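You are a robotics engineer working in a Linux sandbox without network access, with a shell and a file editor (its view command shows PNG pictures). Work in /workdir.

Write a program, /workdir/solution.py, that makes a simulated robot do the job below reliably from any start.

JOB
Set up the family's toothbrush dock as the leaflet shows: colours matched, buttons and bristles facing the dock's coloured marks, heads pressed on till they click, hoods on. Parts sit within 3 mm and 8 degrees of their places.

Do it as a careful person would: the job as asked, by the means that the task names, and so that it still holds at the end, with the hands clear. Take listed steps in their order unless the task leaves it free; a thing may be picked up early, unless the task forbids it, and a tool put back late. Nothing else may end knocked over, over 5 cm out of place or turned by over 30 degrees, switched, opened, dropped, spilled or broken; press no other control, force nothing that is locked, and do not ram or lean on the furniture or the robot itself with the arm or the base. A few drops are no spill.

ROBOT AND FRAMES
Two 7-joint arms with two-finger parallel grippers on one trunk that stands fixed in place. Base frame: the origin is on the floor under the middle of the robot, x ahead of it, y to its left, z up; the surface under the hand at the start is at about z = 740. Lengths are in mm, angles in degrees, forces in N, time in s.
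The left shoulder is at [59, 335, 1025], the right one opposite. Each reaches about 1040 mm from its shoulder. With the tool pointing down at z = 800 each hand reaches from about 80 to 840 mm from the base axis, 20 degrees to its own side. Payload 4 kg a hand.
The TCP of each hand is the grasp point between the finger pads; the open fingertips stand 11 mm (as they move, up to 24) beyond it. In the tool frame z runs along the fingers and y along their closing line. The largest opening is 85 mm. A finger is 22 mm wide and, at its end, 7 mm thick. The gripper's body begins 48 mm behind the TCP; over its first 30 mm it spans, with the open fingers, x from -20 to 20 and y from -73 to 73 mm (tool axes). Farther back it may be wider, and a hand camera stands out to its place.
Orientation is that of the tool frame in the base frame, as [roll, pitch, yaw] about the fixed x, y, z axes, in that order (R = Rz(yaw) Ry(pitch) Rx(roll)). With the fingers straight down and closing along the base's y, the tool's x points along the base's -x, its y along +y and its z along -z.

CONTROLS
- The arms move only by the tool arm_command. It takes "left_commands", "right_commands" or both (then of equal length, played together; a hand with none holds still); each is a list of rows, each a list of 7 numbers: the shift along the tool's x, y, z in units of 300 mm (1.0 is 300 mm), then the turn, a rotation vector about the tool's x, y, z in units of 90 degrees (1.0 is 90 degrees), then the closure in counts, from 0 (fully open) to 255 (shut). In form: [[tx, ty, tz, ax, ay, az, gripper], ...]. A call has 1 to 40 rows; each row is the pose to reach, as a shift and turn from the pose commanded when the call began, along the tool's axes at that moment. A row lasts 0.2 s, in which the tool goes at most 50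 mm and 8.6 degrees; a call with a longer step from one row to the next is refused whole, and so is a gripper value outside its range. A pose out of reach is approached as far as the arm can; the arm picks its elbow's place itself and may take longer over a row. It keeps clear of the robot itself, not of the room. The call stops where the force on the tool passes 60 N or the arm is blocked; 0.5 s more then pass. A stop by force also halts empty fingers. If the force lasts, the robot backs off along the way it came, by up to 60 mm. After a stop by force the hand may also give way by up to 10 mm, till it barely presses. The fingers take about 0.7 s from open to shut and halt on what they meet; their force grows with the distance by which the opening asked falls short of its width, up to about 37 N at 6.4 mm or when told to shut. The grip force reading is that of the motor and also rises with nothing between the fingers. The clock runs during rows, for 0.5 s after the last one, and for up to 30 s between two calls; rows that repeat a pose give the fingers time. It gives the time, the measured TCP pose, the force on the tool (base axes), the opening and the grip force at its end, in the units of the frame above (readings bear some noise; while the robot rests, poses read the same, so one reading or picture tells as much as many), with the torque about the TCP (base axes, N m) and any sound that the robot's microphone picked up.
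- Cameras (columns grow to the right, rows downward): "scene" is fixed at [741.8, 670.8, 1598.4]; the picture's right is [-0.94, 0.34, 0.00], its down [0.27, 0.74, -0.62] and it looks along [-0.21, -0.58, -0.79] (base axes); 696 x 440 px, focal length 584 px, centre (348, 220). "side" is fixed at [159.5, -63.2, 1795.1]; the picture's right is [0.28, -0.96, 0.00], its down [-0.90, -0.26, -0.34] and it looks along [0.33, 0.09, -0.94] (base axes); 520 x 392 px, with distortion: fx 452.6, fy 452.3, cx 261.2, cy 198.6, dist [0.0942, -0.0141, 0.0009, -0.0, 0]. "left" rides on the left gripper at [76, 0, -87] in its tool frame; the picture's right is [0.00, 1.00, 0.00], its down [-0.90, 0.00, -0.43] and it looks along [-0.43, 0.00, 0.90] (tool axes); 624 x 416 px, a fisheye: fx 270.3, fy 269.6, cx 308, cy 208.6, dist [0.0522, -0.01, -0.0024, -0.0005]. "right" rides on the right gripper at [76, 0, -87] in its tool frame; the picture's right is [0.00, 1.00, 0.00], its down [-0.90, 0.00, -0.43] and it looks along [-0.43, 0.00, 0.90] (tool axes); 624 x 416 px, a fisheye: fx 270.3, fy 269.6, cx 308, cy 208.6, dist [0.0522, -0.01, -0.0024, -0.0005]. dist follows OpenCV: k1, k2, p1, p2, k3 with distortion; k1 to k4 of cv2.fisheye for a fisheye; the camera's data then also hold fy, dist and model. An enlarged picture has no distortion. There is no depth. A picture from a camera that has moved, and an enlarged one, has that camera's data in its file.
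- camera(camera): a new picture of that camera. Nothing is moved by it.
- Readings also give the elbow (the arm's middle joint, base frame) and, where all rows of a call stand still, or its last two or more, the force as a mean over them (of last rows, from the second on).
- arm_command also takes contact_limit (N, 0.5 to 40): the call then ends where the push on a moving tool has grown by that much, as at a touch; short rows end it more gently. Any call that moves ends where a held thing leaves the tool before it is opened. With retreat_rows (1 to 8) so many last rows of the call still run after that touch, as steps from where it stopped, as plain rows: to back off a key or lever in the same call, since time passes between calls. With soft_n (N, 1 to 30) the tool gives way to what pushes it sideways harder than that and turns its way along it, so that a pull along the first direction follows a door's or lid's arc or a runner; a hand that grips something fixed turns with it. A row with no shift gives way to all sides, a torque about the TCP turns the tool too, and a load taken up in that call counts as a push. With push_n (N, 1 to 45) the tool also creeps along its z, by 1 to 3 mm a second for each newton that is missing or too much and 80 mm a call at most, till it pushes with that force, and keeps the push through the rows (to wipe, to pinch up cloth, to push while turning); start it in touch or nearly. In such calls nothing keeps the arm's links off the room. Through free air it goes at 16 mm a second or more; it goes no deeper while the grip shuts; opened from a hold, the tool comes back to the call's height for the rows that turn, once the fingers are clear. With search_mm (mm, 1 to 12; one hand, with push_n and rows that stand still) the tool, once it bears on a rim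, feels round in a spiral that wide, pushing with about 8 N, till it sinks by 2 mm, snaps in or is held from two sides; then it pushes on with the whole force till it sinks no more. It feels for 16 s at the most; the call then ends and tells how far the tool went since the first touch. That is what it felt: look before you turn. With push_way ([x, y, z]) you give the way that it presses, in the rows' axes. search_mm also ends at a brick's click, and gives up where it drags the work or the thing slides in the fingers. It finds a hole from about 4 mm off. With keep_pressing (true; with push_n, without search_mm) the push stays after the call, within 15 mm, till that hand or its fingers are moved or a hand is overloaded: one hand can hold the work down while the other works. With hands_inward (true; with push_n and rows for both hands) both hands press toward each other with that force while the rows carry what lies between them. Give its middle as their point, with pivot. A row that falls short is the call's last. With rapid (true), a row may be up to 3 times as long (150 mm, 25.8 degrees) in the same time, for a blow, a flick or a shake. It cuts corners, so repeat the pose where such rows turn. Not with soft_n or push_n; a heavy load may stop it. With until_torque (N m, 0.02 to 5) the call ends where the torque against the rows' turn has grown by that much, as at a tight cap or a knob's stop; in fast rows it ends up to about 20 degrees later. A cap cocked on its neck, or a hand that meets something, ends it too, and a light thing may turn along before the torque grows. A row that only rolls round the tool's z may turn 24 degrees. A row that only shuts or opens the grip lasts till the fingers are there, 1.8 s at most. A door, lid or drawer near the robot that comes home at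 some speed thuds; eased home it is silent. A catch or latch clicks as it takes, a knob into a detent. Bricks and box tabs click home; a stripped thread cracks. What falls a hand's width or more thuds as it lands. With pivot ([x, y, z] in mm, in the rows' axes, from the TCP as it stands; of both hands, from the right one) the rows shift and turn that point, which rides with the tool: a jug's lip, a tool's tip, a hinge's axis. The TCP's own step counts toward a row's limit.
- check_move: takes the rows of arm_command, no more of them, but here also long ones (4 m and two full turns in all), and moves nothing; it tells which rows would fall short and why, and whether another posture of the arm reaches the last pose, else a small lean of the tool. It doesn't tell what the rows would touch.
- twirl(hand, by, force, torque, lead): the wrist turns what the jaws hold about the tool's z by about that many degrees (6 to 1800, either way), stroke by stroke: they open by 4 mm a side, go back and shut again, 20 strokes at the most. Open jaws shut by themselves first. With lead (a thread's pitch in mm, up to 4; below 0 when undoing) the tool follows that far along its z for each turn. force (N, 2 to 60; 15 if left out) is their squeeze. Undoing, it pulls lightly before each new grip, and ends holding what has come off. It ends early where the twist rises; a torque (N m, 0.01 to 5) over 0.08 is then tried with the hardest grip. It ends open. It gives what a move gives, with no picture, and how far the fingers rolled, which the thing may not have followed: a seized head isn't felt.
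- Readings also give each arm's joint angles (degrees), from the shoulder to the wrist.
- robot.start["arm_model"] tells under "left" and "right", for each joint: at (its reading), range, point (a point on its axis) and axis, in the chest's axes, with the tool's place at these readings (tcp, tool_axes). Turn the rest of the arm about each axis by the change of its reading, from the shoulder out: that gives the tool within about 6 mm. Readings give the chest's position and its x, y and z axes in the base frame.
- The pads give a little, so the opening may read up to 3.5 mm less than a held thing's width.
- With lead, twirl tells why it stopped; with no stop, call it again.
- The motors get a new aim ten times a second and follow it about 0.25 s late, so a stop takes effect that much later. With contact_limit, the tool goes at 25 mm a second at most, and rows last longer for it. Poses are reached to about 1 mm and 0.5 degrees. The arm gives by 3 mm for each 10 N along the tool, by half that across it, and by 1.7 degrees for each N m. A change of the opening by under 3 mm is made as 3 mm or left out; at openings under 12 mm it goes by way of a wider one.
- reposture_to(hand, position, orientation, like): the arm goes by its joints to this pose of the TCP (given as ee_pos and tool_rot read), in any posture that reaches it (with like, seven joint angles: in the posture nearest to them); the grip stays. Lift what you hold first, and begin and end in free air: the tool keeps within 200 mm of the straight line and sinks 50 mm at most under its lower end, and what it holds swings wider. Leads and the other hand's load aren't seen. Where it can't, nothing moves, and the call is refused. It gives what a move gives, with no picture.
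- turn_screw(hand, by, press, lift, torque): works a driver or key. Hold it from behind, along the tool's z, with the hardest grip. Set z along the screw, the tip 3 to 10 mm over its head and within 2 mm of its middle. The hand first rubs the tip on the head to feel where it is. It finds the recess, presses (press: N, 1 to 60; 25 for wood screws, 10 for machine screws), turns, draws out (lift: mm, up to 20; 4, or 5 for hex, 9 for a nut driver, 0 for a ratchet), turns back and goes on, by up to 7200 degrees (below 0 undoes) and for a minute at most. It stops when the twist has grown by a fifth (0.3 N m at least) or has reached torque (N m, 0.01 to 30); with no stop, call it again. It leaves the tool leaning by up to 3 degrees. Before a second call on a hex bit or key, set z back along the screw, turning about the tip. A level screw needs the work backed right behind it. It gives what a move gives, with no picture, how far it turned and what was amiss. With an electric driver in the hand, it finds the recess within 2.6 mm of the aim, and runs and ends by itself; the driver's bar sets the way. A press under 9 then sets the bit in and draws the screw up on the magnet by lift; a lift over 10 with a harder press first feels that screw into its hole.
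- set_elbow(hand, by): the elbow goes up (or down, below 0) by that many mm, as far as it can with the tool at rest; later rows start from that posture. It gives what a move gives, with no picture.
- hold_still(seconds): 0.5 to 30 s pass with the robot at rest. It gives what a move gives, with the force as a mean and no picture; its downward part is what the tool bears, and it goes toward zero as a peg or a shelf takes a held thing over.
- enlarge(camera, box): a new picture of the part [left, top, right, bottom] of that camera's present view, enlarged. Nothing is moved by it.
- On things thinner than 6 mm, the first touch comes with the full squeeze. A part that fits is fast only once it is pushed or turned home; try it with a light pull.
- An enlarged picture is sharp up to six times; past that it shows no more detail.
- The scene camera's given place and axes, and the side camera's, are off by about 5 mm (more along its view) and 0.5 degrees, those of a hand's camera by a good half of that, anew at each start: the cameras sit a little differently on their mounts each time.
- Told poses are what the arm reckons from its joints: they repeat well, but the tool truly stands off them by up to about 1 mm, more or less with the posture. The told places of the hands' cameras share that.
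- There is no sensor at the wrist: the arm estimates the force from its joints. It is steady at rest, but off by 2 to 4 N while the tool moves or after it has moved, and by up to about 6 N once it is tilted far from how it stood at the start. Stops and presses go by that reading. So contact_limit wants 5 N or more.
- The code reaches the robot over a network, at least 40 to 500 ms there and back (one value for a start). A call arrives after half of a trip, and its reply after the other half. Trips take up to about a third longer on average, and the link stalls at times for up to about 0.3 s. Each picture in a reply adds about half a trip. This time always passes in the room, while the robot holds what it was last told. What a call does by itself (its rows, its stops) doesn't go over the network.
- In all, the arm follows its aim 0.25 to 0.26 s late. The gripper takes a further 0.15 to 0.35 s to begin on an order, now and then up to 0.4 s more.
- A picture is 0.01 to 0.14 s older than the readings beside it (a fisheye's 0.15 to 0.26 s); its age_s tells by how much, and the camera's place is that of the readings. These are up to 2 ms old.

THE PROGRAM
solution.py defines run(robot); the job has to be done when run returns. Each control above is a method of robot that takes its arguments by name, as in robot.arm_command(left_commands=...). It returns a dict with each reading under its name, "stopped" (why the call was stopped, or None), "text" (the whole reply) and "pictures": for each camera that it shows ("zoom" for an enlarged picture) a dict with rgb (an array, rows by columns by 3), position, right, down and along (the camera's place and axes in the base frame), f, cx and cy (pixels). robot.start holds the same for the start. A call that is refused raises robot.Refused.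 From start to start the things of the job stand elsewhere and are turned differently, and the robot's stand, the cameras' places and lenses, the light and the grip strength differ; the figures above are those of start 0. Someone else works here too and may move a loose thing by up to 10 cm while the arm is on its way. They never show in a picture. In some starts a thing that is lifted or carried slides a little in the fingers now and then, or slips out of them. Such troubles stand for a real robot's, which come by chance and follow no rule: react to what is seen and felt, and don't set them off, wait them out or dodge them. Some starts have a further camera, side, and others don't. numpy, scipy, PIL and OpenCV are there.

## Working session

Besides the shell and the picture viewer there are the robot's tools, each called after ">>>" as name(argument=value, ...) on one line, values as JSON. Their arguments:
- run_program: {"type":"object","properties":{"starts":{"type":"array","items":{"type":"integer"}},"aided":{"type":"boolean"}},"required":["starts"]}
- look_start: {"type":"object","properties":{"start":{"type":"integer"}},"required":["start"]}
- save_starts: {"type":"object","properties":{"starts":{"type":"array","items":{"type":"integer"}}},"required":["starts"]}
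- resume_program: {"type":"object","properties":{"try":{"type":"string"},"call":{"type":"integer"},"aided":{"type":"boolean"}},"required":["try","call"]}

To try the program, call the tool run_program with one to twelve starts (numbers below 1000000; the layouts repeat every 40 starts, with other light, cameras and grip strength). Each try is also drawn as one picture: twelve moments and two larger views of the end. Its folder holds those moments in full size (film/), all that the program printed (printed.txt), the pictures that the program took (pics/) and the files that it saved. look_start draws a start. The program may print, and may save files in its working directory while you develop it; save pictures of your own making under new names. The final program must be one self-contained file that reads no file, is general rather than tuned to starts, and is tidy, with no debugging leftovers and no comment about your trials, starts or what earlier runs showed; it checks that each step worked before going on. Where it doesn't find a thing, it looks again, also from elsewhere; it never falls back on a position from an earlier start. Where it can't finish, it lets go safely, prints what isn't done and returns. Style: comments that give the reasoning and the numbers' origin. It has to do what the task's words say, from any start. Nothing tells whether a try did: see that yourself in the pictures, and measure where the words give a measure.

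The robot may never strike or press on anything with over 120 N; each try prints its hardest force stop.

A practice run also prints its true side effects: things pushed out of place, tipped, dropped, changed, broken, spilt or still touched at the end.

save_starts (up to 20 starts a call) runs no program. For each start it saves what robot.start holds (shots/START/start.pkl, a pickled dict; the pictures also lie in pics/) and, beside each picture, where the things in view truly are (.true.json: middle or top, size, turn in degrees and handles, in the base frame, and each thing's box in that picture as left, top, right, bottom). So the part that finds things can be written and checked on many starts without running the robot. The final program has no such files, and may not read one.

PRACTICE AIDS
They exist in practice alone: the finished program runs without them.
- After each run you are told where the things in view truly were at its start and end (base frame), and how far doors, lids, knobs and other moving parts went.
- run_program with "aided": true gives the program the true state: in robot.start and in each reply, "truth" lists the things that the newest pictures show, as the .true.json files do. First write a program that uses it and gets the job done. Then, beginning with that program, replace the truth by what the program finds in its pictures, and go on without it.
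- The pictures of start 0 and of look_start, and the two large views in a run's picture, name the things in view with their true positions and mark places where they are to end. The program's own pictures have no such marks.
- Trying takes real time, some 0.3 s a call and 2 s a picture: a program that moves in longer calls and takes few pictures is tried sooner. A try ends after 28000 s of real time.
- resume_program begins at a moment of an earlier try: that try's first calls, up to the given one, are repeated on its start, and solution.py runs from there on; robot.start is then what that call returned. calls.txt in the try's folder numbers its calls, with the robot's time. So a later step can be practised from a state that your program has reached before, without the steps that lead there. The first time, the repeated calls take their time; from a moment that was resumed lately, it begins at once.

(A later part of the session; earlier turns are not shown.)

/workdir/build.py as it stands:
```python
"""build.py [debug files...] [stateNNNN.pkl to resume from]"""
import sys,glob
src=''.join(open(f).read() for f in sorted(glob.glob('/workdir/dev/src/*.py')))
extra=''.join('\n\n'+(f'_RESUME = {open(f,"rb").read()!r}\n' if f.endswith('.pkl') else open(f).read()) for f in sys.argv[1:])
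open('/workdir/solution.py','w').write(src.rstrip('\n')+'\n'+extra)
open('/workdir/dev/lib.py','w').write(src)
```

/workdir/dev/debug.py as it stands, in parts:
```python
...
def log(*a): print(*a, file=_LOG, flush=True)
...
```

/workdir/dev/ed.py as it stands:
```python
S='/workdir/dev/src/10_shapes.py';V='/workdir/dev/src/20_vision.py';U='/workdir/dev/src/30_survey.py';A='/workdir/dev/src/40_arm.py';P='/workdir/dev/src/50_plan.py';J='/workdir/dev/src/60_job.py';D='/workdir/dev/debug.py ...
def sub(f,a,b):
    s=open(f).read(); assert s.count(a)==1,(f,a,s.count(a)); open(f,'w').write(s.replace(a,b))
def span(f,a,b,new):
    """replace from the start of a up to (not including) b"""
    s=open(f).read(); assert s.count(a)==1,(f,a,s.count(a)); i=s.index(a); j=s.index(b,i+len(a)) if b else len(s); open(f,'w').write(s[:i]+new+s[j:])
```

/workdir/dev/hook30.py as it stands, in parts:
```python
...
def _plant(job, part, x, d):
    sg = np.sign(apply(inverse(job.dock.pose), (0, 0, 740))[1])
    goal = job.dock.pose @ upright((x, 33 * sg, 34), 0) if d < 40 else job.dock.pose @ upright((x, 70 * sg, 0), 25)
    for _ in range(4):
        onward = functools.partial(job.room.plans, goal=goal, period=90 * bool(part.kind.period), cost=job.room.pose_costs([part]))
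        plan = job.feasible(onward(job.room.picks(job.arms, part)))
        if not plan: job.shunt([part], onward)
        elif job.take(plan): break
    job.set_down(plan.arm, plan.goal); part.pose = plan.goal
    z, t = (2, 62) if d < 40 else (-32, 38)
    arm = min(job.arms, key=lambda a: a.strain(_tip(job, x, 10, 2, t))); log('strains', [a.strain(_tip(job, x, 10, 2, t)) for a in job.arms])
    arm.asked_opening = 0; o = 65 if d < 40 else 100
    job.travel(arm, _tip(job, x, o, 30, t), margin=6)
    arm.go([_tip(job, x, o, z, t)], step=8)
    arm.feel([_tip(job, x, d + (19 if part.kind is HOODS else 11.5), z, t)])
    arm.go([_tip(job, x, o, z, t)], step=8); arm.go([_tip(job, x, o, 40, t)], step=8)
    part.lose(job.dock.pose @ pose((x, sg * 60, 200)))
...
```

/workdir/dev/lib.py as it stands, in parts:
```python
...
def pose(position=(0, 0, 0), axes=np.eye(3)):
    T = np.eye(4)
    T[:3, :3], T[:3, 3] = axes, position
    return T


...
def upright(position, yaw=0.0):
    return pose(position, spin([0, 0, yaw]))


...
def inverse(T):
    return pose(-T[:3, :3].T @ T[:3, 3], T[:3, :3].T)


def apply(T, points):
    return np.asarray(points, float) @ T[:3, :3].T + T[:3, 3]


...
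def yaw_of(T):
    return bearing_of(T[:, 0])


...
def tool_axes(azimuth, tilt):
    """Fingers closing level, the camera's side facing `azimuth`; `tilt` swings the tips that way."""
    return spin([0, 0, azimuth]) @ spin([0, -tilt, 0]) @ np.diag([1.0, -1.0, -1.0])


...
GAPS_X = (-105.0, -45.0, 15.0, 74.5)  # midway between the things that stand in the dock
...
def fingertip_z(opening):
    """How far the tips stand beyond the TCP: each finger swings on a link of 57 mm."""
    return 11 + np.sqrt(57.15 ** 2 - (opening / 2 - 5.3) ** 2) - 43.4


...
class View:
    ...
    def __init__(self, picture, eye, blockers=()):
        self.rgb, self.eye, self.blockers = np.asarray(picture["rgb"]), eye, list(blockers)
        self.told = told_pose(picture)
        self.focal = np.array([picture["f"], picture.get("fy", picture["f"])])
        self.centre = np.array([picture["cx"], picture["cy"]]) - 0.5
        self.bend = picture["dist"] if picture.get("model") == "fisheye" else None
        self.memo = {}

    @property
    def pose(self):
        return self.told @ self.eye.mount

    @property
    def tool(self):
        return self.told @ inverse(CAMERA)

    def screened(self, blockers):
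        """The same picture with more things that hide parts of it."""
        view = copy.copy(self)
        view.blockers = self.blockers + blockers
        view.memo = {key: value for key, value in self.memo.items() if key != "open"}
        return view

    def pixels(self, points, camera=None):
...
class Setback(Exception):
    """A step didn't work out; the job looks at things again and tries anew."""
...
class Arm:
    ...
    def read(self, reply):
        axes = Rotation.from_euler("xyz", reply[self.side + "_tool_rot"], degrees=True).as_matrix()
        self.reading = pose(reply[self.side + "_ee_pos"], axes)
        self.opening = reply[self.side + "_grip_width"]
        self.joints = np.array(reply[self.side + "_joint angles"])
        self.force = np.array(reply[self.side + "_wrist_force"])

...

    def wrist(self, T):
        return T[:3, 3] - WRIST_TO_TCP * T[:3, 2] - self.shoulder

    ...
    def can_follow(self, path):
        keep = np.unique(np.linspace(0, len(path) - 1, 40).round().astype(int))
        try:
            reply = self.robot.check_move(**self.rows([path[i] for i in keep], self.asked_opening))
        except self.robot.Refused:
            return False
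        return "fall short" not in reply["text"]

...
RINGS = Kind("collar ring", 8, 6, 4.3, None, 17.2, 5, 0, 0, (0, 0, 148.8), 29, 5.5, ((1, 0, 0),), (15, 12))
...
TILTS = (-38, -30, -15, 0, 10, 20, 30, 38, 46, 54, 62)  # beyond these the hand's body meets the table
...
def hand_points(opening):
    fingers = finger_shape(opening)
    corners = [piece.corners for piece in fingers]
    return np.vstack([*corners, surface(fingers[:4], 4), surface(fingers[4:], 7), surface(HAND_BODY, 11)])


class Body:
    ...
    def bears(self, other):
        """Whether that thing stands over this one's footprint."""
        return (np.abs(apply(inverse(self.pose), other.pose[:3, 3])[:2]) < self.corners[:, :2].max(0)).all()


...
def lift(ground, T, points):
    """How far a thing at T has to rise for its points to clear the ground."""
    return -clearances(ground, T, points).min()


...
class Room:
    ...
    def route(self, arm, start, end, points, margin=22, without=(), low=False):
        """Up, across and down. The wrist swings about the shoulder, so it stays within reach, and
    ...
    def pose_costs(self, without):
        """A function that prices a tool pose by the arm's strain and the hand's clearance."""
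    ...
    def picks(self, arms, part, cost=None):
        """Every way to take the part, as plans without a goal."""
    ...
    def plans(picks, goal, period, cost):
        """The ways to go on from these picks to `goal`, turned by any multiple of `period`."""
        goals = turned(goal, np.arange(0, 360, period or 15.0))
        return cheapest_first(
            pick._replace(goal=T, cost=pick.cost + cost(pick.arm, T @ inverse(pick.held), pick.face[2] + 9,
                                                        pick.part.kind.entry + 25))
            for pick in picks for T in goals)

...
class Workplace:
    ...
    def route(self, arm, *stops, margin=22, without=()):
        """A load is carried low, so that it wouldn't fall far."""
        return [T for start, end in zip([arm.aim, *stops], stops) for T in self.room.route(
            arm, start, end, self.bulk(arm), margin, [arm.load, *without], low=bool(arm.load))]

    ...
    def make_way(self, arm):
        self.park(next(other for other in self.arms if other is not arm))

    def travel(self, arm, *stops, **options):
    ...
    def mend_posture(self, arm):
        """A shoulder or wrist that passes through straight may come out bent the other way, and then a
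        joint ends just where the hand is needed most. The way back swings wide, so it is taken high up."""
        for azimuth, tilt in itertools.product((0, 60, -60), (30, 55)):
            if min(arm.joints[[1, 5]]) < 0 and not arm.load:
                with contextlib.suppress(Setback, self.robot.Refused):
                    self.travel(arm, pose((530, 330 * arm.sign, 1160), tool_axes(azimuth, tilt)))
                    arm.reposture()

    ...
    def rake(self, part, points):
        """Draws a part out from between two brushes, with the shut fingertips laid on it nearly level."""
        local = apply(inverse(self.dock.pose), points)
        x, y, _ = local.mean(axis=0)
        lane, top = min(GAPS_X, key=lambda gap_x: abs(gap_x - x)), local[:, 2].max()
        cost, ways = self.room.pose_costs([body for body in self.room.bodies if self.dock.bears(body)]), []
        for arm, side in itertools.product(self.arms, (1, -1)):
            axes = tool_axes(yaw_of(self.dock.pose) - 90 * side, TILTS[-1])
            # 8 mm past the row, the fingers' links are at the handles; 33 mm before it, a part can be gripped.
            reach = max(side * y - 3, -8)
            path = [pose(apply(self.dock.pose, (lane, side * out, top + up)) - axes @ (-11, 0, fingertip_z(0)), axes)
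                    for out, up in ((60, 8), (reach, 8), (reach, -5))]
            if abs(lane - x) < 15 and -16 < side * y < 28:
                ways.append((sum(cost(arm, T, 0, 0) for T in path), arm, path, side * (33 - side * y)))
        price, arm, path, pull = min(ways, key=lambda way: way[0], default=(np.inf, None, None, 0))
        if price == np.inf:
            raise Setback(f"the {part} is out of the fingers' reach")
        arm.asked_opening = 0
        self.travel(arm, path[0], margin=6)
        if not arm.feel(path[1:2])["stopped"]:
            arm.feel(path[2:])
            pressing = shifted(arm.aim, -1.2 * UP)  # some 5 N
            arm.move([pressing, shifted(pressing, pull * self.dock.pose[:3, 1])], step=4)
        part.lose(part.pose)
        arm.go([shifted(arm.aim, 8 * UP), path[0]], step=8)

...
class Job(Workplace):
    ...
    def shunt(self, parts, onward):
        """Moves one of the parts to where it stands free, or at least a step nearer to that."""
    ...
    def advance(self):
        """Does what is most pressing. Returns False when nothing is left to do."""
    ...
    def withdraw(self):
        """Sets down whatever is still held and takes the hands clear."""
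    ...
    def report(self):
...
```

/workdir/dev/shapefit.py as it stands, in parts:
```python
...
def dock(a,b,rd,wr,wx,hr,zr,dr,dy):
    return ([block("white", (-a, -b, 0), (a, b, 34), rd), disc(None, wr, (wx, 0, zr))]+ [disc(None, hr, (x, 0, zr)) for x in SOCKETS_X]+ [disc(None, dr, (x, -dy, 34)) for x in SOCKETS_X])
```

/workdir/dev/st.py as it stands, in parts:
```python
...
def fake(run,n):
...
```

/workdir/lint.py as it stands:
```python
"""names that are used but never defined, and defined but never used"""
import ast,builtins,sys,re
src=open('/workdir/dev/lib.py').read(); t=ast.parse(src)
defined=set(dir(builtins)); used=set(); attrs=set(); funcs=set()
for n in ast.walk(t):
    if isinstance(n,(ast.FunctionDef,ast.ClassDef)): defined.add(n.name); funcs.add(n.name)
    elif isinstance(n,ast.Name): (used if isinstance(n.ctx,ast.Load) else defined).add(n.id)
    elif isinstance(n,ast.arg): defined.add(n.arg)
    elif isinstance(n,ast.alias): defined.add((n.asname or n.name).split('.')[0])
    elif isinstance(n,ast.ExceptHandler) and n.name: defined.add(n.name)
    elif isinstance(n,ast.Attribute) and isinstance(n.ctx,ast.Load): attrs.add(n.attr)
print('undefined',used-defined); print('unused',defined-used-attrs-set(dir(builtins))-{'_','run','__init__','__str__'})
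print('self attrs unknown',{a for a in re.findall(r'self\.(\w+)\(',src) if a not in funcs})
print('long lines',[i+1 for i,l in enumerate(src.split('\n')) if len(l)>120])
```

>>> resume_program(try="032_start44", call=209, aided=true)

```text
start 44: the program ran to its end; ended at 773 s after 131 calls; force stops 0; side effects: none; picture: runs/039_start44/film.png
truly, at the start (base frame, mm): toothbrush dock middle [607.0, 118.0, 757.0], turned -89.0 degrees; rinsing beaker middle [742.0, 115.0, 780.0], turned 44.0 degrees; teal toothbrush handle middle [682.0, 335.0, 825.0], turned -91.0 degrees; teal collar ring middle [388.0, -77.0, 744.0], turned -152.0 degrees; bristle hood middle [522.0, 77.0, 754.0], turned 18.0 degrees; pink toothbrush handle middle [635.0, 443.0, 825.0], turned -147.0 degrees; pink collar ring middle [405.0, 210.0, 744.0], turned -67.0 degrees; bristle hood middle [693.0, -58.0, 754.0], turned 172.0 degrees; yellow toothbrush handle middle [473.0, 267.0, 825.0], turned -43.0 degrees; yellow collar ring middle [475.0, -22.0, 744.0], turned 15.0 degrees; bristle hood middle [655.0, -161.0, 754.0], turned -19.0 degrees; red toothbrush handle middle [570.0, 350.0, 825.0], turned -112.0 degrees; red collar ring middle [530.0, 141.0, 744.0], turned 39.0 degrees; bristle hood middle [601.0, -171.0, 754.0], turned 34.0 degrees; toothbrush head middle [518.0, -148.0, 793.0], turned -104.0 degrees; toothbrush head middle [506.0, -196.0, 793.0], turned -104.0 degrees
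truly, at the end (base frame, mm): toothbrush dock middle [607.0, 118.0, 757.0], turned -89.0 degrees; rinsing beaker middle [608.0, 1.0, 802.0], turned -45.0 degrees; teal toothbrush handle middle [605.0, 254.0, 834.0], turned -89.0 degrees; teal collar ring middle [473.0, 260.0, 744.0], turned -154.0 degrees; bristle hood middle [522.0, 77.0, 754.0], turned 18.0 degrees; pink toothbrush handle middle [606.0, 193.0, 834.0], turned -90.0 degrees; pink collar ring middle [417.0, 60.0, 744.0], turned -66.0 degrees; bristle hood middle [693.0, -58.0, 754.0], turned 172.0 degrees; yellow toothbrush handle middle [606.0, 134.0, 834.0], turned -89.0 degrees; yellow collar ring middle [612.0, -273.0, 744.0], turned 15.0 degrees; bristle hood middle [655.0, -161.0, 754.0], turned -19.0 degrees; red toothbrush handle middle [607.0, 74.0, 834.0], turned -87.0 degrees; red collar ring middle [736.0, 201.0, 744.0], turned 41.0 degrees; bristle hood middle [601.0, -171.0, 754.0], turned 34.0 degrees; toothbrush head middle [518.0, -148.0, 793.0], turned -104.0 degrees; toothbrush head middle [506.0, -196.0, 793.0], turned -104.0 degrees
```

```bash
cd /workdir; grep -v "^    fit\|^      #\|^  File\|^    [a-z_~^ ]" runs/039_start44/log.txt | cut -c1-190 | head -70; grep -n "^      #" runs/039_start44/log.txt | head -4 | cut -c1-150
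```

```text
=== PLANT pink collar ring -45 0
JOINTS [-18.3   9.9   6.8  98.4  -1.1  71.8  25.2]
JOINTS [ 58.3  19.1  58.2  78.1  11.   78.4 -64.8]
  DRAG pink collar ring lost=False n64 [404.4 211.1 743.9] [17.  17.3  8. ] call 9
  DRAG pink collar ring lost=True n64 [458.1 212.8 744.4] [17.  17.3  8. ] call 18
  TAKE pink collar ring (417.9 64.0 744.7 y-114.4 l91.4) left face [ 0.   0.  17.2] tilt -30 open 33.2 cost 5.4 goal (740.0 111.0 751.7 y39.9 l0.0)
!! SETBACK the pink collar ring isn't where it was call 34
Traceback (most recent call last):
<run_path>.Setback: the pink collar ring isn't where it was

=== PLANT red collar ring 74.5 -4
JOINTS [-18.3   9.9   6.8  98.4  -1.1  71.8  25.2]
JOINTS [61.  51.   9.8 93.8 22.8 53.4 44.2]
  DRAG red collar ring lost=False n64 [530.  142.1 743.9] [17.  17.3  8. ] call 34
  DRAG red collar ring lost=True n64 [473.1 261.2 744.3] [17.  17.3  8.1] call 44
  TAKE red collar ring (738.2 204.7 745.1 y-115.0 l91.2) left face [180.    0.   17.2] tilt 20 open 33.2 cost 3.5 goal (739.0 197.5 748.6 y120.0 l90.0)
!! SETBACK the red collar ring isn't where it was call 59
Traceback (most recent call last):
<run_path>.Setback: the red collar ring isn't where it was

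=== PLANT yellow collar ring 15 49
JOINTS [-18.3   9.9   6.8  98.4  -1.1  71.8  25.2]
JOINTS [ 34.4  67.6  45.   47.9 -22.8  69.9 -72.3]
  DRAG yellow collar ring lost=False n64 [475.2 -21.1 743.9] [17.  17.3  8. ] call 59
  DRAG yellow collar ring lost=True n64 [ 402.  -167.9  744.2] [17.  17.3  8.1] call 72
  TAKE yellow collar ring (613.7 -268.0 744.2 y-114.8 l90.9) right face [180.    0.   17.2] tilt 10 open 33.2 cost 2.6 goal (611.0 -269.0 748.6 y-90.0 l90.0)
!! SETBACK the yellow collar ring isn't where it was call 87
Traceback (most recent call last):
<run_path>.Setback: the yellow collar ring isn't where it was

=== PLANT teal collar ring -105 16
JOINTS [ -7.   45.  -11.9  87.6  -1.1  43.4  64.9]
JOINTS [ 0.7 10.2 29.3 99.2 -5.1 71.8 29.8]
  DRAG teal collar ring lost=False n64 [389.  -75.1 743.9] [17.  17.3  8. ] call 87
  DRAG teal collar ring lost=True n64 [ 404.1 -149.2  743.8] [17.  17.3  8. ] call 98
  DRAG teal collar ring lost=True n64 [474.6 260.6 743.7] [18.6 13.8 17.3] call 108
  DRAG teal collar ring lost=True n64 [ 403.4 -150.3  743.8] [17.1 17.5  8.3] call 118
Traceback (most recent call last):
AttributeError: 'NoneType' object has no attribute 'arm'

END calls 129 real 390
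4:      #2 l mend_posture (529.2 330.6 1159.8 az0 t30) e[-0.8  0.6 -0.2] w85.2 F[-2.7 -0.9  0.5] J[106 -30  69  95  46  72 -39]
5:      #5 l mend_posture (529.7 329.2 1160.2 az0 t55) e[-0.3 -0.8  0.2] w85.2 F[0.5 0.1 1.2] J[  3 -11   3 120   2  17  -2]
6:      #8 l mend_posture (530.4 330.1 1159.5 az60 t30) e[ 0.4  0.1 -0.5] w85.2 F[-2.7 -1.2  2.8] J[-117  -36  -88   75  -17   80  -40]
9:      #12 l fetch (404.4 210.9 811.0 az-15 t0) e[ 0.1 -0.   0.2] w26.0 F[-0.5  1.1  0.2] J[ 33  30  19 121 -18  32  14]
```

```bash
cd /workdir; cat > /tmp/e.py <<'E'
import sys; sys.path.insert(0,'dev')
from ed import *
span(J,'''        """A shoulder or wrist that passes''','''                with contextlib.suppress(Setback, self.robot.Refused):
                    self.travel(arm, pose((530''','''        """The way back to the usual posture swings wide, so it is taken high up."""
        for azimuth, tilt in itertools.product((0, 60, -60), (30, 55)):
            if arm.flipped and not arm.load:
''')
sub(A,'''    def wrist(self, T):
''','''    @property
    def flipped(self):
        """Whether the wrist or the shoulder has passed through straight and come out bent the other
        way. One of its joints then ends just where the hand is needed most."""
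        return self.joints[5] < 0 or (self.joints[1] < 0 and abs(self.joints[0]) > 60)

    def wrist(self, T):
''')
E
python3 /tmp/e.py
python3 - <<'E'
s=open('dev/hook30.py').read()
s=s.replace("upright((x, 33 * sg, 34), 0)","upright((x, 31 * sg, 38), 0)")
s=s.replace("""        if not plan: job.shunt([part], onward)
""","""        if not plan: log('NO PLAN', len(onward(job.room.picks(job.arms, part))), len(job.room.picks(job.arms, part))); raise Setback('x')
""")
open('dev/hook30.py','w').write(s)
E
python3 build.py; python3 lint.py; cd dev; cat > /tmp/t.py <<'E'
import sys,time; sys.path.insert(0,'/workdir/dev')
from st import *
s=fake('032_start44',209)
sg=np.sign(apply(inverse(s.dock.pose),(0,0,740))[1])
for part in [p for p in s.parts if p.kind is RINGS]:
  pk=s.room.picks(s.arms,part)
  for x in GAPS_X:
    row=[]
    for d,z in (33,34),(31,38),(36,38),(36,42):
        goal=s.dock.pose@upright((x,d*sg,z),0)
        pl=s.room.plans(pk,goal,0,s.room.pose_costs([part])); row.append((len(pl), (pl[0].arm.side[0],pl[0].tilt,round(pl[0].cost,1)) if pl else None))
    print(part,x,len(pk),row)
E
python3 /tmp/t.py
```

```text
undefined set()
unused set()
self attrs unknown set()
long lines []
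teal collar ring -105.0 325 [(0, None), (189, ('r', -30, np.float64(8.3))), (355, ('l', 38, np.float64(3.8))), (428, ('l', 38, np.float64(3.7)))]
teal collar ring -45.0 325 [(0, None), (240, ('l', 38, np.float64(7.1))), (414, ('l', 38, np.float64(3.2))), (504, ('l', 38, np.float64(3.1)))]
teal collar ring 15.0 325 [(0, None), (433, ('r', 30, np.float64(6.6))), (614, ('l', 38, np.float64(3.0))), (676, ('l', 30, np.float64(1.7)))]
teal collar ring 74.5 325 [(0, None), (22, ('r', 46, np.float64(9.9))), (301, ('r', 30, np.float64(2.6))), (316, ('r', 30, np.float64(2.6)))]
yellow collar ring -105.0 297 [(0, None), (157, ('r', 38, np.float64(7.7))), (305, ('l', 38, np.float64(3.6))), (384, ('l', 38, np.float64(3.5)))]
yellow collar ring -45.0 297 [(0, None), (196, ('l', 38, np.float64(7.0))), (350, ('l', 38, np.float64(3.0))), (447, ('l', 38, np.float64(3.0)))]
yellow collar ring 15.0 297 [(0, None), (362, ('r', 30, np.float64(5.8))), (534, ('l', 38, np.float64(2.8))), (598, ('l', 30, np.float64(1.7)))]
yellow collar ring 74.5 297 [(0, None), (14, ('r', 46, np.float64(8.7))), (265, ('r', 30, np.float64(1.8))), (282, ('r', 30, np.float64(1.8)))]
red collar ring -105.0 150 [(0, None), (91, ('r', 38, np.float64(7.6))), (184, ('r', 38, np.float64(3.7))), (218, ('r', 38, np.float64(3.7)))]
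red collar ring -45.0 150 [(0, None), (117, ('r', 38, np.float64(7.4))), (210, ('r', 38, np.float64(3.4))), (252, ('r', 38, np.float64(3.3)))]
red collar ring 15.0 150 [(0, None), (217, ('r', 30, np.float64(5.9))), (302, ('r', 38, np.float64(2.8))), (339, ('r', 30, np.float64(2.4)))]
red collar ring 74.5 150 [(0, None), (8, ('r', 46, np.float64(9.1))), (122, ('r', 30, np.float64(1.9))), (132, ('r', 30, np.float64(1.9)))]
pink collar ring -105.0 266 [(0, None), (142, ('r', 38, np.float64(8.6))), (301, ('r', 38, np.float64(4.7))), (351, ('r', 38, np.float64(4.7)))]
pink collar ring -45.0 266 [(0, None), (193, ('r', 38, np.float64(8.3))), (332, ('r', 38, np.float64(4.3))), (398, ('r', 38, np.float64(4.3)))]
pink collar ring 15.0 266 [(0, None), (343, ('r', 30, np.float64(7.3))), (474, ('l', -30, 3.6)), (527, ('l', 30, np.float64(3.3)))]
pink collar ring 74.5 266 [(0, None), (13, ('r', 46, np.float64(9.3))), (200, ('r', 30, np.float64(3.3))), (213, ('r', 30, np.float64(3.3)))]
```

```bash
cd /workdir; sed -i 's/31 \* sg, 38/35 * sg, 38/' dev/hook30.py; python3 build.py dev/debug.py runs/032_start44/state0209.pkl dev/hook30.py
```

```text
(no output)
```

>>> resume_program(try="032_start44", call=209, aided=true)

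```text
start 44: the program ran to its end; ended at 1113 s after 318 calls; force stops 0; side effects: none; picture: runs/040_start44/film.png
truly, at the start (base frame, mm): toothbrush dock middle [607.0, 118.0, 757.0], turned -89.0 degrees; rinsing beaker middle [742.0, 115.0, 780.0], turned 44.0 degrees; teal toothbrush handle middle [682.0, 335.0, 825.0], turned -91.0 degrees; teal collar ring middle [388.0, -77.0, 744.0], turned -152.0 degrees; bristle hood middle [522.0, 77.0, 754.0], turned 18.0 degrees; pink toothbrush handle middle [635.0, 443.0, 825.0], turned -147.0 degrees; pink collar ring middle [405.0, 210.0, 744.0], turned -67.0 degrees; bristle hood middle [693.0, -58.0, 754.0], turned 172.0 degrees; yellow toothbrush handle middle [473.0, 267.0, 825.0], turned -43.0 degrees; yellow collar ring middle [475.0, -22.0, 744.0], turned 15.0 degrees; bristle hood middle [655.0, -161.0, 754.0], turned -19.0 degrees; red toothbrush handle middle [570.0, 350.0, 825.0], turned -112.0 degrees; red collar ring middle [530.0, 141.0, 744.0], turned 39.0 degrees; bristle hood middle [601.0, -171.0, 754.0], turned 34.0 degrees; toothbrush head middle [518.0, -148.0, 793.0], turned -104.0 degrees; toothbrush head middle [506.0, -196.0, 793.0], turned -104.0 degrees
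truly, at the end (base frame, mm): toothbrush dock middle [607.0, 118.0, 757.0], turned -89.0 degrees; rinsing beaker middle [608.0, 1.0, 802.0], turned -49.0 degrees; teal toothbrush handle middle [606.0, 254.0, 834.0], turned -89.0 degrees; teal collar ring middle [589.0, 225.0, 778.0], turned 0.0 degrees; bristle hood middle [522.0, 77.0, 754.0], turned 18.0 degrees; pink toothbrush handle middle [606.0, 193.0, 834.0], turned -90.0 degrees; pink collar ring middle [607.0, 164.0, 778.0], turned -163.0 degrees; bristle hood middle [693.0, -58.0, 754.0], turned 172.0 degrees; yellow toothbrush handle middle [607.0, 134.0, 834.0], turned -89.0 degrees; yellow collar ring middle [607.0, 134.0, 893.0], turned 56.0 degrees; bristle hood middle [655.0, -161.0, 754.0], turned -19.0 degrees; red toothbrush handle middle [608.0, 74.0, 834.0], turned -87.0 degrees; red collar ring middle [608.0, 74.0, 893.0], turned 42.0 degrees; bristle hood middle [601.0, -171.0, 754.0], turned 34.0 degrees; toothbrush head middle [518.0, -148.0, 793.0], turned -104.0 degrees; toothbrush head middle [506.0, -196.0, 793.0], turned -104.0 degrees
the pink collar ring is out of the fingers' reach
the pink collar ring is out of the fingers' reach
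the pink collar ring is out of the fingers' reach
the pink collar ring is out of the fingers' reach
the pink collar ring is out of the fingers' reach
the pink collar ring is out of the fingers' reach
the pink collar ring is out of the fingers' reach
the pink collar ring is out of the fingers' reach
the pink collar ring is out of the fingers' reach
the pink collar ring is out of the fingers' reach
the pink collar ring is out of the fingers' reach
the pink collar ring is out of the fingers' reach
the pink collar ring is out of the fingers' reach
pink collar ring socket None
red collar ring socket 45.0
yellow collar ring socket -15.0
the teal collar ring is out of the fingers' reach
the teal collar ring is out of the fingers' reach
the teal collar ring is out of the fingers' reach
the teal collar ring is out of the fingers' reach
the teal collar ring is out of the fingers' reach
the teal collar ring is out of the fingers' reach
the teal collar ring is out of the fingers' reach
the teal collar ring is out of the fingers' reach
the teal collar ring is out of the fingers' reach
the teal collar ring is out of the fingers' reach
the teal collar ring is out of the fingers' reach
the teal collar ring is out of the fingers' reach
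teal collar ring socket None
```

```bash
cd /workdir; grep -v "^    fit\|look_from\|out of the fingers' reach\|^FILL\| park\| _plant\|elbow\|reach_for\| take \| put " runs/040_start44/log.txt | cut -c1-170 | uniq -w 40 | head -110
```

```text
=== PLANT pink collar ring -45 0
JOINTS [-18.3   9.9   6.8  98.4  -1.1  71.8  25.2]
        truth dock [607 118 757] y-89 t0; rinsing beaker [608   1 802] y-45 t0; teal handle [605 254 834] y-89 t0; teal ring [388 -77 744] y-152 t0; bristle hood [522  77
      #2 l mend_posture (529.4 330.4 1160.0 az-0 t30) e[-0.6  0.4 -0. ] w85.2 F[-2.6 -1.3  0.4] J[107 -30  69  95  46  72 -39]
JOINTS [ 5.8 -0.1  6.4 93.3 -0.8 56.7  1. ]
  TAKE pink collar ring (404.4 211.2 740.0 y0.0 l0.0) right face [120.    0.   17.2] tilt 38 open 33.2 cost 4.3 goal (571.7 164.6 777.2 y-104.1 l0.0)
      #13 r grip (408.2 203.7 769.2 az120 t38) e w16.8 F[ 0.7  0.7 -0.6] J[ 20  67 -40  77  -3  37  86]
  SETDOWN (571.7 164.6 777.2 y-104.1 l0.0) call 14
        truth pink ring [405 209 758] y-66 t0
      #16 r set_down (564.5 162.7 834.2 az16 t38) e[ 0.2  0.1 -0.2] w16.8 F[-0.1  0.3 -1.7] J[ 85  63  61  86 -64  28   8]
        truth pink ring [571 164 809] y-170 t0
      #18 r set_down (565.0 162.4 814.9 az15 t38) e[-0.1 -0.1  0.2] w16.8 F[ 1.3  0.6 -1.8] J[ 84  65  60  87 -65  26   7]
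      #19 r set_down (565.5 162.8 803.8 az15 t38) e[0.4 0.3 1.1] w16.8 F[2.2 1.6 2. ] J[ 84  66  58  87 -66  25   8]
      #20 r set_down (565.4 162.7 803.8 az15 t38) e[-0.1 -0.1  0. ] w16.8 F[ 1.5  1.5 -0.6] J[ 84  66  58  87 -65  25   8]
        truth pink ring [572 164 778] y-170 t0
      #21 r grip (565.5 162.7 803.8 az15 t38) e w26.8 F[ 1.7  1.6 -1.3] J[ 84  66  58  87 -65  25   8]
      #22 r let_go (565.5 162.3 828.8 az15 t38) e[ 0.  -0.4  0. ] w26.8 F[ 0.7  0.8 -2.8] J[ 85  64  61  86 -63  28   6]
strains [np.float64(3.846669565858484), inf]
        truth pink ring [607 164 778] y-163 t0
FIND pink collar ring (546.7 164.2 939.2 y-89.1 l0.0) call 28 real 64
  suspects [(0.86, [606.0, 166.0, 774.0])] lost: ['pink collar ring']
  DRAG pink collar ring lost=True n190 [609.9 164.6 771.4] [12. 16. 32.] call 47
FIND pink collar ring (610.3 165.3 775.3 y-59.3 l168.3) call 47 real 99
  suspects [(0.99, [607.0, 166.0, 774.0])] lost: ['pink collar ring']
  FOUND pink collar ring lost=False (607.2 165.3 775.0 y-2.6 l0.0)
  DRAG pink collar ring lost=False n64 [607.2 165.2 778.9] [17.1 17.3  8. ] call 65
=== PLANT red collar ring 74.5 -4
JOINTS [-14.5   9.6  11.9  99.2  -2.4  71.4  26.9]
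JOINTS [ 49.2  41.3  22.6  80.4  -1.8  53.4 -61.8]
  TAKE red collar ring (530.0 142.2 740.0 y0.0 l0.0) right face [ 0.   0.  17.2] tilt 38 open 33.2 cost 2.9 goal (573.5 45.1 777.2 y-29.1 l0.0)
      #74 r grip (523.3 141.7 768.0 az0 t38) e w16.8 F[ 2.1 -0.3 -0.4] J[ 78  60  33  86  16  21 -79]
  SETDOWN (573.5 45.1 777.2 y-29.1 l0.0) call 75
        truth red ring [530 141 758] y39 t0
      #77 r set_down (567.3 48.3 834.0 az-29 t38) e[-0.1 -0.2 -0.1] w16.4 F[ 1.6  0.6 -1. ] J[ 74  58  38  77   8  46 -87]
        truth red ring [573  44 808] y8 t3
      #79 r set_down (567.5 48.3 814.4 az-29 t38) e[ 0.   0.2 -0.1] w16.4 F[ 0.6 -0.1 -0.4] J[ 73  60  38  77   8  44 -87]
      #80 r set_down (567.6 48.7 804.1 az-29 t38) e[0.1 0.6 1.6] w16.4 F[ 1.5 -0.7  2. ] J[ 73  60  38  77   7  43 -88]
      #81 r set_down (567.5 48.6 804.1 az-29 t38) e[-0.1 -0.1  0. ] w16.4 F[ 1.5 -0.9  0.6] J[ 73  60  38  77   7  43 -88]
        truth red ring [573  45 778] y8 t0
      #82 r grip (567.5 48.6 804.1 az-29 t38) e w26.8 F[ 1.5 -0.9  0. ] J[ 73  60  38  77   7  43 -88]
      #83 r let_go (567.6 48.5 830.0 az-29 t38) e[ 0.1 -0.1  0.9] w26.8 F[ 0.7 -0.1 -2.8] J[ 73  58  38  77   8  46 -86]
strains [np.float64(7.151913534745784), inf]
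        truth red ring [613  47 778] y9 t0
      #91 r mend_posture (528.9 -328.6 1161.3 az-0 t30) e[-1.1  1.4  1.3] w0.0 F[ 1.2  0.1 -1.4] J[ 98   8 110  95 -14  59  15]
FIND red collar ring (548.5 44.7 939.2 y-89.1 l0.0) call 92 real 220
  suspects [(0.85, [612.0, 48.0, 774.0])] lost: ['red collar ring']
  FOUND red collar ring lost=False (613.0 47.6 774.2 y-1.8 l0.0)
  DRAG red collar ring lost=False n64 [613.   47.5 778.1] [17.1 17.3  8. ] call 111
        truth rinsing beaker [608   1 802] y-49 t0
      #114 r rake (533.6 44.6 811.2 az1 t62) e[ 1.5  0.1 -0.2] w0.0 F[ 1.1  0.  -0.9] J[100  75  62 112 -20  -8 -61]
      #115 r rake (599.1 45.0 811.6 az1 t62) e[-0.5 -0.5  0.2] w0.0 F[-0.3  1.3 -2. ] J[ 90  75  60 105 -18  -9 -59]
      #116 r rake (599.3 45.0 802.7 az1 t62) e[-0.3 -0.5  4.3] w0.0 F[1.3 0.4 1.3] J[ 90  76  60 105 -19 -10 -59] STOP the force on the tool changed by as much
        truth red ring [576  46 778] y8 t0
      #117 r rake (562.1 44.6 802.5 az1 t62) e[0.3 0.2 1. ] w0.0 F[3.5 1.1 1. ] J[ 96  76  60 109 -21 -10 -60]
      #118 r rake (531.8 44.2 810.0 az1 t62) e[-0.3 -0.3 -1.4] w0.0 F[ 2.8  0.9 -0.9] J[100  75  61 112 -22  -8 -60]
      #120 r mend_posture (530.5 -329.7 1159.5 az0 t30) e[ 0.5  0.3 -0.5] w0.0 F[ 2.1 -0.5 -1.5] J[ 96   8 108  95 -15  58  16]
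FIND red collar ring (613.0 47.6 774.2 y-1.8 l0.0) call 121 real 292
  suspects [(0.91, [577.0, 47.0, 774.0])] lost: ['red collar ring']
  FOUND red collar ring lost=False (576.6 47.1 773.9 y-2.1 l0.0)
  TAKE red collar ring (576.6 47.1 773.9 y-2.1 l0.0) right face [345.    0.   17.2] tilt 20 open 26.2 cost 6.7 goal (608.1 75.1 888.0 y30.9 l0.0)
      #149 r grip (574.3 47.5 803.7 az-17 t20) e w17.2 F[0.4 0.2 0.1] J[ 55  52  20  76   2  43 -63]
  PUT call 150
        truth red ring [576  47 813] y8 t0
      #152 r carry_to_dock (571.2 85.7 957.5 az16 t20) e[0.  0.3 0.1] w17.2 F[ 0.9 -0.2 -0.8] J[ 48  39   8  70   4  53 -28]
        truth red ring [573  85 932] y41 t0
      #154 r view_seat (581.8 47.1 957.2 az16 t20) e[-0.2  0.2 -0.2] w17.2 F[ 0.4  0.4 -2.5] J[ 44  37   7  75   4  50 -25]
        truth red ring [584  47 932] y41 t0
   seat (607.6 74.8 888.8 y30.9 l0.0)
        truth red ring [608  74 893] y42 t0
      #161 r grip (605.5 73.8 918.5 az16 t20) e w27.2 F[1.7 0.5 0.1] J[ 44  43   7  70   4  48 -25]
      #162 r let_go (605.3 73.6 947.5 az16 t20) e[-0.2 -0.2  0.1] w27.2 F[ 0.2 -0.9 -2.7] J[ 43  42   7  67   4  52 -24]
=== PLANT yellow collar ring 15 49
JOINTS [ 43.4  41.6   6.9  67.4   3.5  52.4 -24.5]
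JOINTS [-12.6   9.5  13.2  98.9  -2.1  71.6  26.3]
  TAKE yellow collar ring (475.2 -21.0 740.0 y0.0 l0.0) left face [30.   0.  17.2] tilt 20 open 33.2 cost 5.2 goal (537.6 104.0 739.2 y25.9 l0.0)
      #171 l grip (473.2 -23.3 770.3 az30 t20) e w17.2 F[ 0.4 -0.3  2.2] J[ 66  50  23  92   4  37 -84]
  SETDOWN (537.6 104.0 739.2 y25.9 l0.0) call 172
        truth yellow ring [475 -22 758] y15 t0
      #174 l set_down (535.6 101.8 797.3 az56 t20) e[-0.1  0.5 -0.5] w17.2 F[-2.5 -2.3  2.4] J[ 54  49  29  91  -2  44 -88]
        truth yellow ring [536 103 771] y41 t0
      #176 l set_down (535.8 101.3 778.0 az56 t20) e[-0.1 -0.1  0.2] w17.2 F[-4.1 -2.   1.6] J[ 54  51  29  91  -2  42 -89]
      #177 l set_down (536.0 100.9 770.4 az56 t20) e[ 0.1 -0.5  4.6] w17.2 F[-2.3 -2.   1.1] J[ 54  52  28  91  -2  41 -89] STOP the force on the tool changed by as much
        truth yellow ring [537 103 744] y41 t0
      #178 l grip (536.1 100.9 770.4 az56 t20) e w27.2 F[-2.2 -2.1  0.8] J[ 54  52  28  91  -2  41 -89]
      #179 l let_go (536.2 100.6 795.3 az56 t20) e[ 0.2 -0.3 -0.1] w27.2 F[-2.5  1.6 -0.4] J[ 55  49  29  90  -2  44 -89]
strains [np.float64(0.04247921295687591), np.float64(5.489273107472662)]
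        truth yellow ring [558 105 744] y41 t0
CHECK red collar ring 45.0 call 187
   off 0.4 (-0.4 -0.3 1.6 y120.0 l0.0)
FIND yellow collar ring (547.6 104.2 939.2 y-89.1 l0.0) call 190 real 423
  suspects [(0.98, [557.0, 105.0, 740.0]), (0.34, [465.0, -319.0, 740.0]), (0.12, [497.0, -324.0, 740.0])] lost: ['yellow collar ring']
  FOUND yellow collar ring lost=False (558.4 105.4 739.9 y-2.3 l0.0)
  DRAG yellow collar ring lost=False n64 [558.3 105.3 743.8] [17.1 17.3  8. ] call 209
      #214 r fetch (548.0 105.3 812.2 az180 t-15) e[ 0.7  0.1 -0.6] w25.6 F[ 1.  1. -1.] J[ 40  53 -13  71  29  50 115]
      #215 r fetch (547.8 104.6 768.1 az180 t-15) e[ 0.5 -0.6  0.3] w25.6 F[ 0.2 -0.2  0.1] J[ 41  57 -12  72  30  46 113]
      #216 r grip (547.7 104.7 768.7 az180 t-15) e w16.4 F[1.  0.3 0.7] J[ 41  57 -12  72  30  46 113]
      #218 r fetch (447.4 158.6 788.2 az180 t-15) e[ 0.4 -0.3  0.4] w16.4 F[ 1.1  0.6 -1.6] J[ 52  53 -10  76  29  47 103]
      #219 r lower (447.2 158.8 768.7 az180 t-15) e[0.1 0.  0.5] w16.4 F[1.6 0.  1.7] J[ 53  54  -9  77  29  45 102]
        truth yellow ring [458 159 744] y40 t0
      #220 r grip (447.4 158.9 767.9 az180 t-15) e w26.0 F[ 0.5  0.6 -0.2] J[ 53  54  -9  77  29  45 102]
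      #221 r let_go (447.2 158.9 793.5 az180 t-15) e[-0.   0.1  0.3] w26.0 F[ 0.4 -0.2 -1.5] J[ 52  52 -10  76  29  47 103]
FIND yellow collar ring (457.8 159.6 739.8 y-2.2 l0.3) call 221 real 485
  suspects [(1.0, [458.0, 159.0, 740.0]), (0.29, [465.0, -317.0, 740.0])] lost: ['yellow collar ring']
  FOUND yellow collar ring lost=False (458.5 159.1 740.3 y-0.0 l0.0)
  TAKE yellow collar ring (458.5 159.1 740.3 y-0.0 l0.0) left face [240.    0.   17.2] tilt 10 open 33.2 cost 0.0 goal (607.2 135.1 888.0 y15.9 l0.0)
      #251 l grip (460.1 162.4 768.6 az-120 t10) e w17.2 F[-2.  -0.1  1.2] J[-12  51 -43 106  36  40  72]
  PUT call 252
        truth yellow ring [458 158 759] y40 t0
      #254 l carry_to_dock (630.5 148.6 958.5 az-104 t10) e[-0.6  0.7  0.8] w17.2 F[-0.3 -1.4 -0.6] J[ -6  50 -45  58  24  80  74]
        truth yellow ring [630 144 934] y56 t0
```

```bash
cd /workdir; cat > /tmp/e.py <<'E'
import sys; sys.path.insert(0,'dev')
from ed import *
span(J,'''        x, y, _ = local.mean(axis=0)
        lane, top''','''        arm.asked_opening = 0
        self.travel(arm, path[0], margin=6)''','''        (x, y, _), top = local.mean(axis=0), local[:, 2].max()
        lane, hand, ways = min(GAPS_X, key=lambda gap_x: abs(gap_x - x)), hand_points(0), []
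        ground = self.room.ground(4, [body for body in self.room.bodies if self.dock.bears(body)])
        for arm, side in itertools.product(self.arms, (1, -1)):
            axes = tool_axes(yaw_of(self.dock.pose) - 90 * side, TILTS[-1])
            # 8 mm past the row, the fingers' links are at the handles; 33 mm before it, a part can be gripped.
            reach, pull = max(side * y - 3, -8), 33 * side - y
            path = [pose(apply(self.dock.pose, (lane, side * out, top + up)) - axes @ (-11, 0, fingertip_z(0)), axes)
                    for out, up in ((60, 8), (reach, 8), (reach, -5))]
            if abs(lane - x) < 15 and -16 < side * y < 28 and all(lift(ground, T, hand) <= 0 for T in path):
                ways.append((abs(np.linalg.norm(arm.wrist(path[1])) - 500), arm, path, pull))  # mid-reach is best
        for _, arm, path, pull in sorted(ways, key=lambda way: way[0]):
            self.make_way(arm)
            if arm.can_follow(self.room.route(arm, arm.aim, path[0], hand, 6)[::2] + path):
                break
        else:
            raise Setback(f"the {part} is out of the fingers' reach")
''')
E
python3 /tmp/e.py; python3 build.py; python3 lint.py; tail -12 runs/040_start44/log.txt | cut -c1-150; ls runs/040_start44 | grep state | tail -3; tail -3 runs/040_start44/calls.txt; grep -n "strains" runs/040_start44/log.txt
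```

```text
undefined set()
unused set()
self attrs unknown set()
long lines []
!! SETBACK the teal collar ring is out of the fingers' reach call 315
FILL collar ring -135.0 call 315 real 682
  DRAG teal collar ring lost=False n64 [590.  226.1 779.2] [17.  17.3  8. ] call 315
!! SETBACK the teal collar ring is out of the fingers' reach call 315
FILL collar ring -135.0 call 315 real 684
  DRAG teal collar ring lost=False n64 [590.  226.1 779.2] [17.  17.3  8. ] call 315
!! SETBACK the teal collar ring is out of the fingers' reach call 315
FILL collar ring -135.0 call 315 real 686
  DRAG teal collar ring lost=False n64 [590.  226.1 779.2] [17.  17.3  8. ] call 315
!! SETBACK the teal collar ring is out of the fingers' reach call 315
      #316 l park (400.2 479.9 1030.1 az-0 t0) e[ 0.2 -0.1  0.1] w84.8 F[-2.7 -0.7  1.4] J[-42  11 -22  98   5  72  19]
END calls 316 real 703
state0289.pkl
state0296.pkl
state0315.pkl
525 1086.8 s arm_command
526 1087.0 s enlarge
527 1113.3 s arm_command
27:strains [np.float64(3.846669565858484), inf]
120:strains [np.float64(7.151913534745784), inf]
215:strains [np.float64(0.04247921295687591), np.float64(5.489273107472662)]
318:strains [inf, inf]
```

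```bash
cd /workdir; cat > dev/hook31.py <<'E'
def _HOOK(job):
    for _ in range(24):
        try: job.advance()
        except Setback as e: print(e)
        if all(p.socket is not None and p.checked for p in job.parts if p.kind is RINGS): break
    job.withdraw(); job.report()
E
python3 build.py dev/debug.py runs/040_start44/state0315.pkl dev/hook31.py
```

```text
(no output)
```

>>> resume_program(try="040_start44", call=526, aided=true)

```text
start 44: the program ran to its end; ended at 1396 s after 133 calls; force stops 0; side effects: none; picture: runs/041_start44/film.png
truly, at the start (base frame, mm): toothbrush dock middle [607.0, 118.0, 757.0], turned -89.0 degrees; rinsing beaker middle [742.0, 115.0, 780.0], turned 44.0 degrees; teal toothbrush handle middle [682.0, 335.0, 825.0], turned -91.0 degrees; teal collar ring middle [388.0, -77.0, 744.0], turned -152.0 degrees; bristle hood middle [522.0, 77.0, 754.0], turned 18.0 degrees; pink toothbrush handle middle [635.0, 443.0, 825.0], turned -147.0 degrees; pink collar ring middle [405.0, 210.0, 744.0], turned -67.0 degrees; bristle hood middle [693.0, -58.0, 754.0], turned 172.0 degrees; yellow toothbrush handle middle [473.0, 267.0, 825.0], turned -43.0 degrees; yellow collar ring middle [475.0, -22.0, 744.0], turned 15.0 degrees; bristle hood middle [655.0, -161.0, 754.0], turned -19.0 degrees; red toothbrush handle middle [570.0, 350.0, 825.0], turned -112.0 degrees; red collar ring middle [530.0, 141.0, 744.0], turned 39.0 degrees; bristle hood middle [601.0, -171.0, 754.0], turned 34.0 degrees; toothbrush head middle [518.0, -148.0, 793.0], turned -104.0 degrees; toothbrush head middle [506.0, -196.0, 793.0], turned -104.0 degrees
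truly, at the end (base frame, mm): toothbrush dock middle [607.0, 118.0, 757.0], turned -89.0 degrees; rinsing beaker middle [608.0, 0.0, 802.0], turned -37.0 degrees; teal toothbrush handle middle [605.0, 254.0, 834.0], turned -89.0 degrees; teal collar ring middle [606.0, 254.0, 893.0], turned -89.0 degrees; bristle hood middle [522.0, 77.0, 754.0], turned 18.0 degrees; pink toothbrush handle middle [606.0, 193.0, 834.0], turned -90.0 degrees; pink collar ring middle [606.0, 193.0, 893.0], turned -97.0 degrees; bristle hood middle [693.0, -58.0, 754.0], turned 172.0 degrees; yellow toothbrush handle middle [606.0, 134.0, 834.0], turned -90.0 degrees; yellow collar ring middle [476.0, -23.0, 744.0], turned 15.0 degrees; bristle hood middle [655.0, -161.0, 754.0], turned -19.0 degrees; red toothbrush handle middle [607.0, 74.0, 834.0], turned -87.0 degrees; red collar ring middle [581.0, 41.0, 778.0], turned 3.0 degrees; bristle hood middle [601.0, -171.0, 754.0], turned 34.0 degrees; toothbrush head middle [518.0, -148.0, 793.0], turned -104.0 degrees; toothbrush head middle [506.0, -196.0, 793.0], turned -104.0 degrees
Not done: red's head, yellow's head, pink's head, teal's head, red's hood, yellow's hood, pink's hood, teal's hood.
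```

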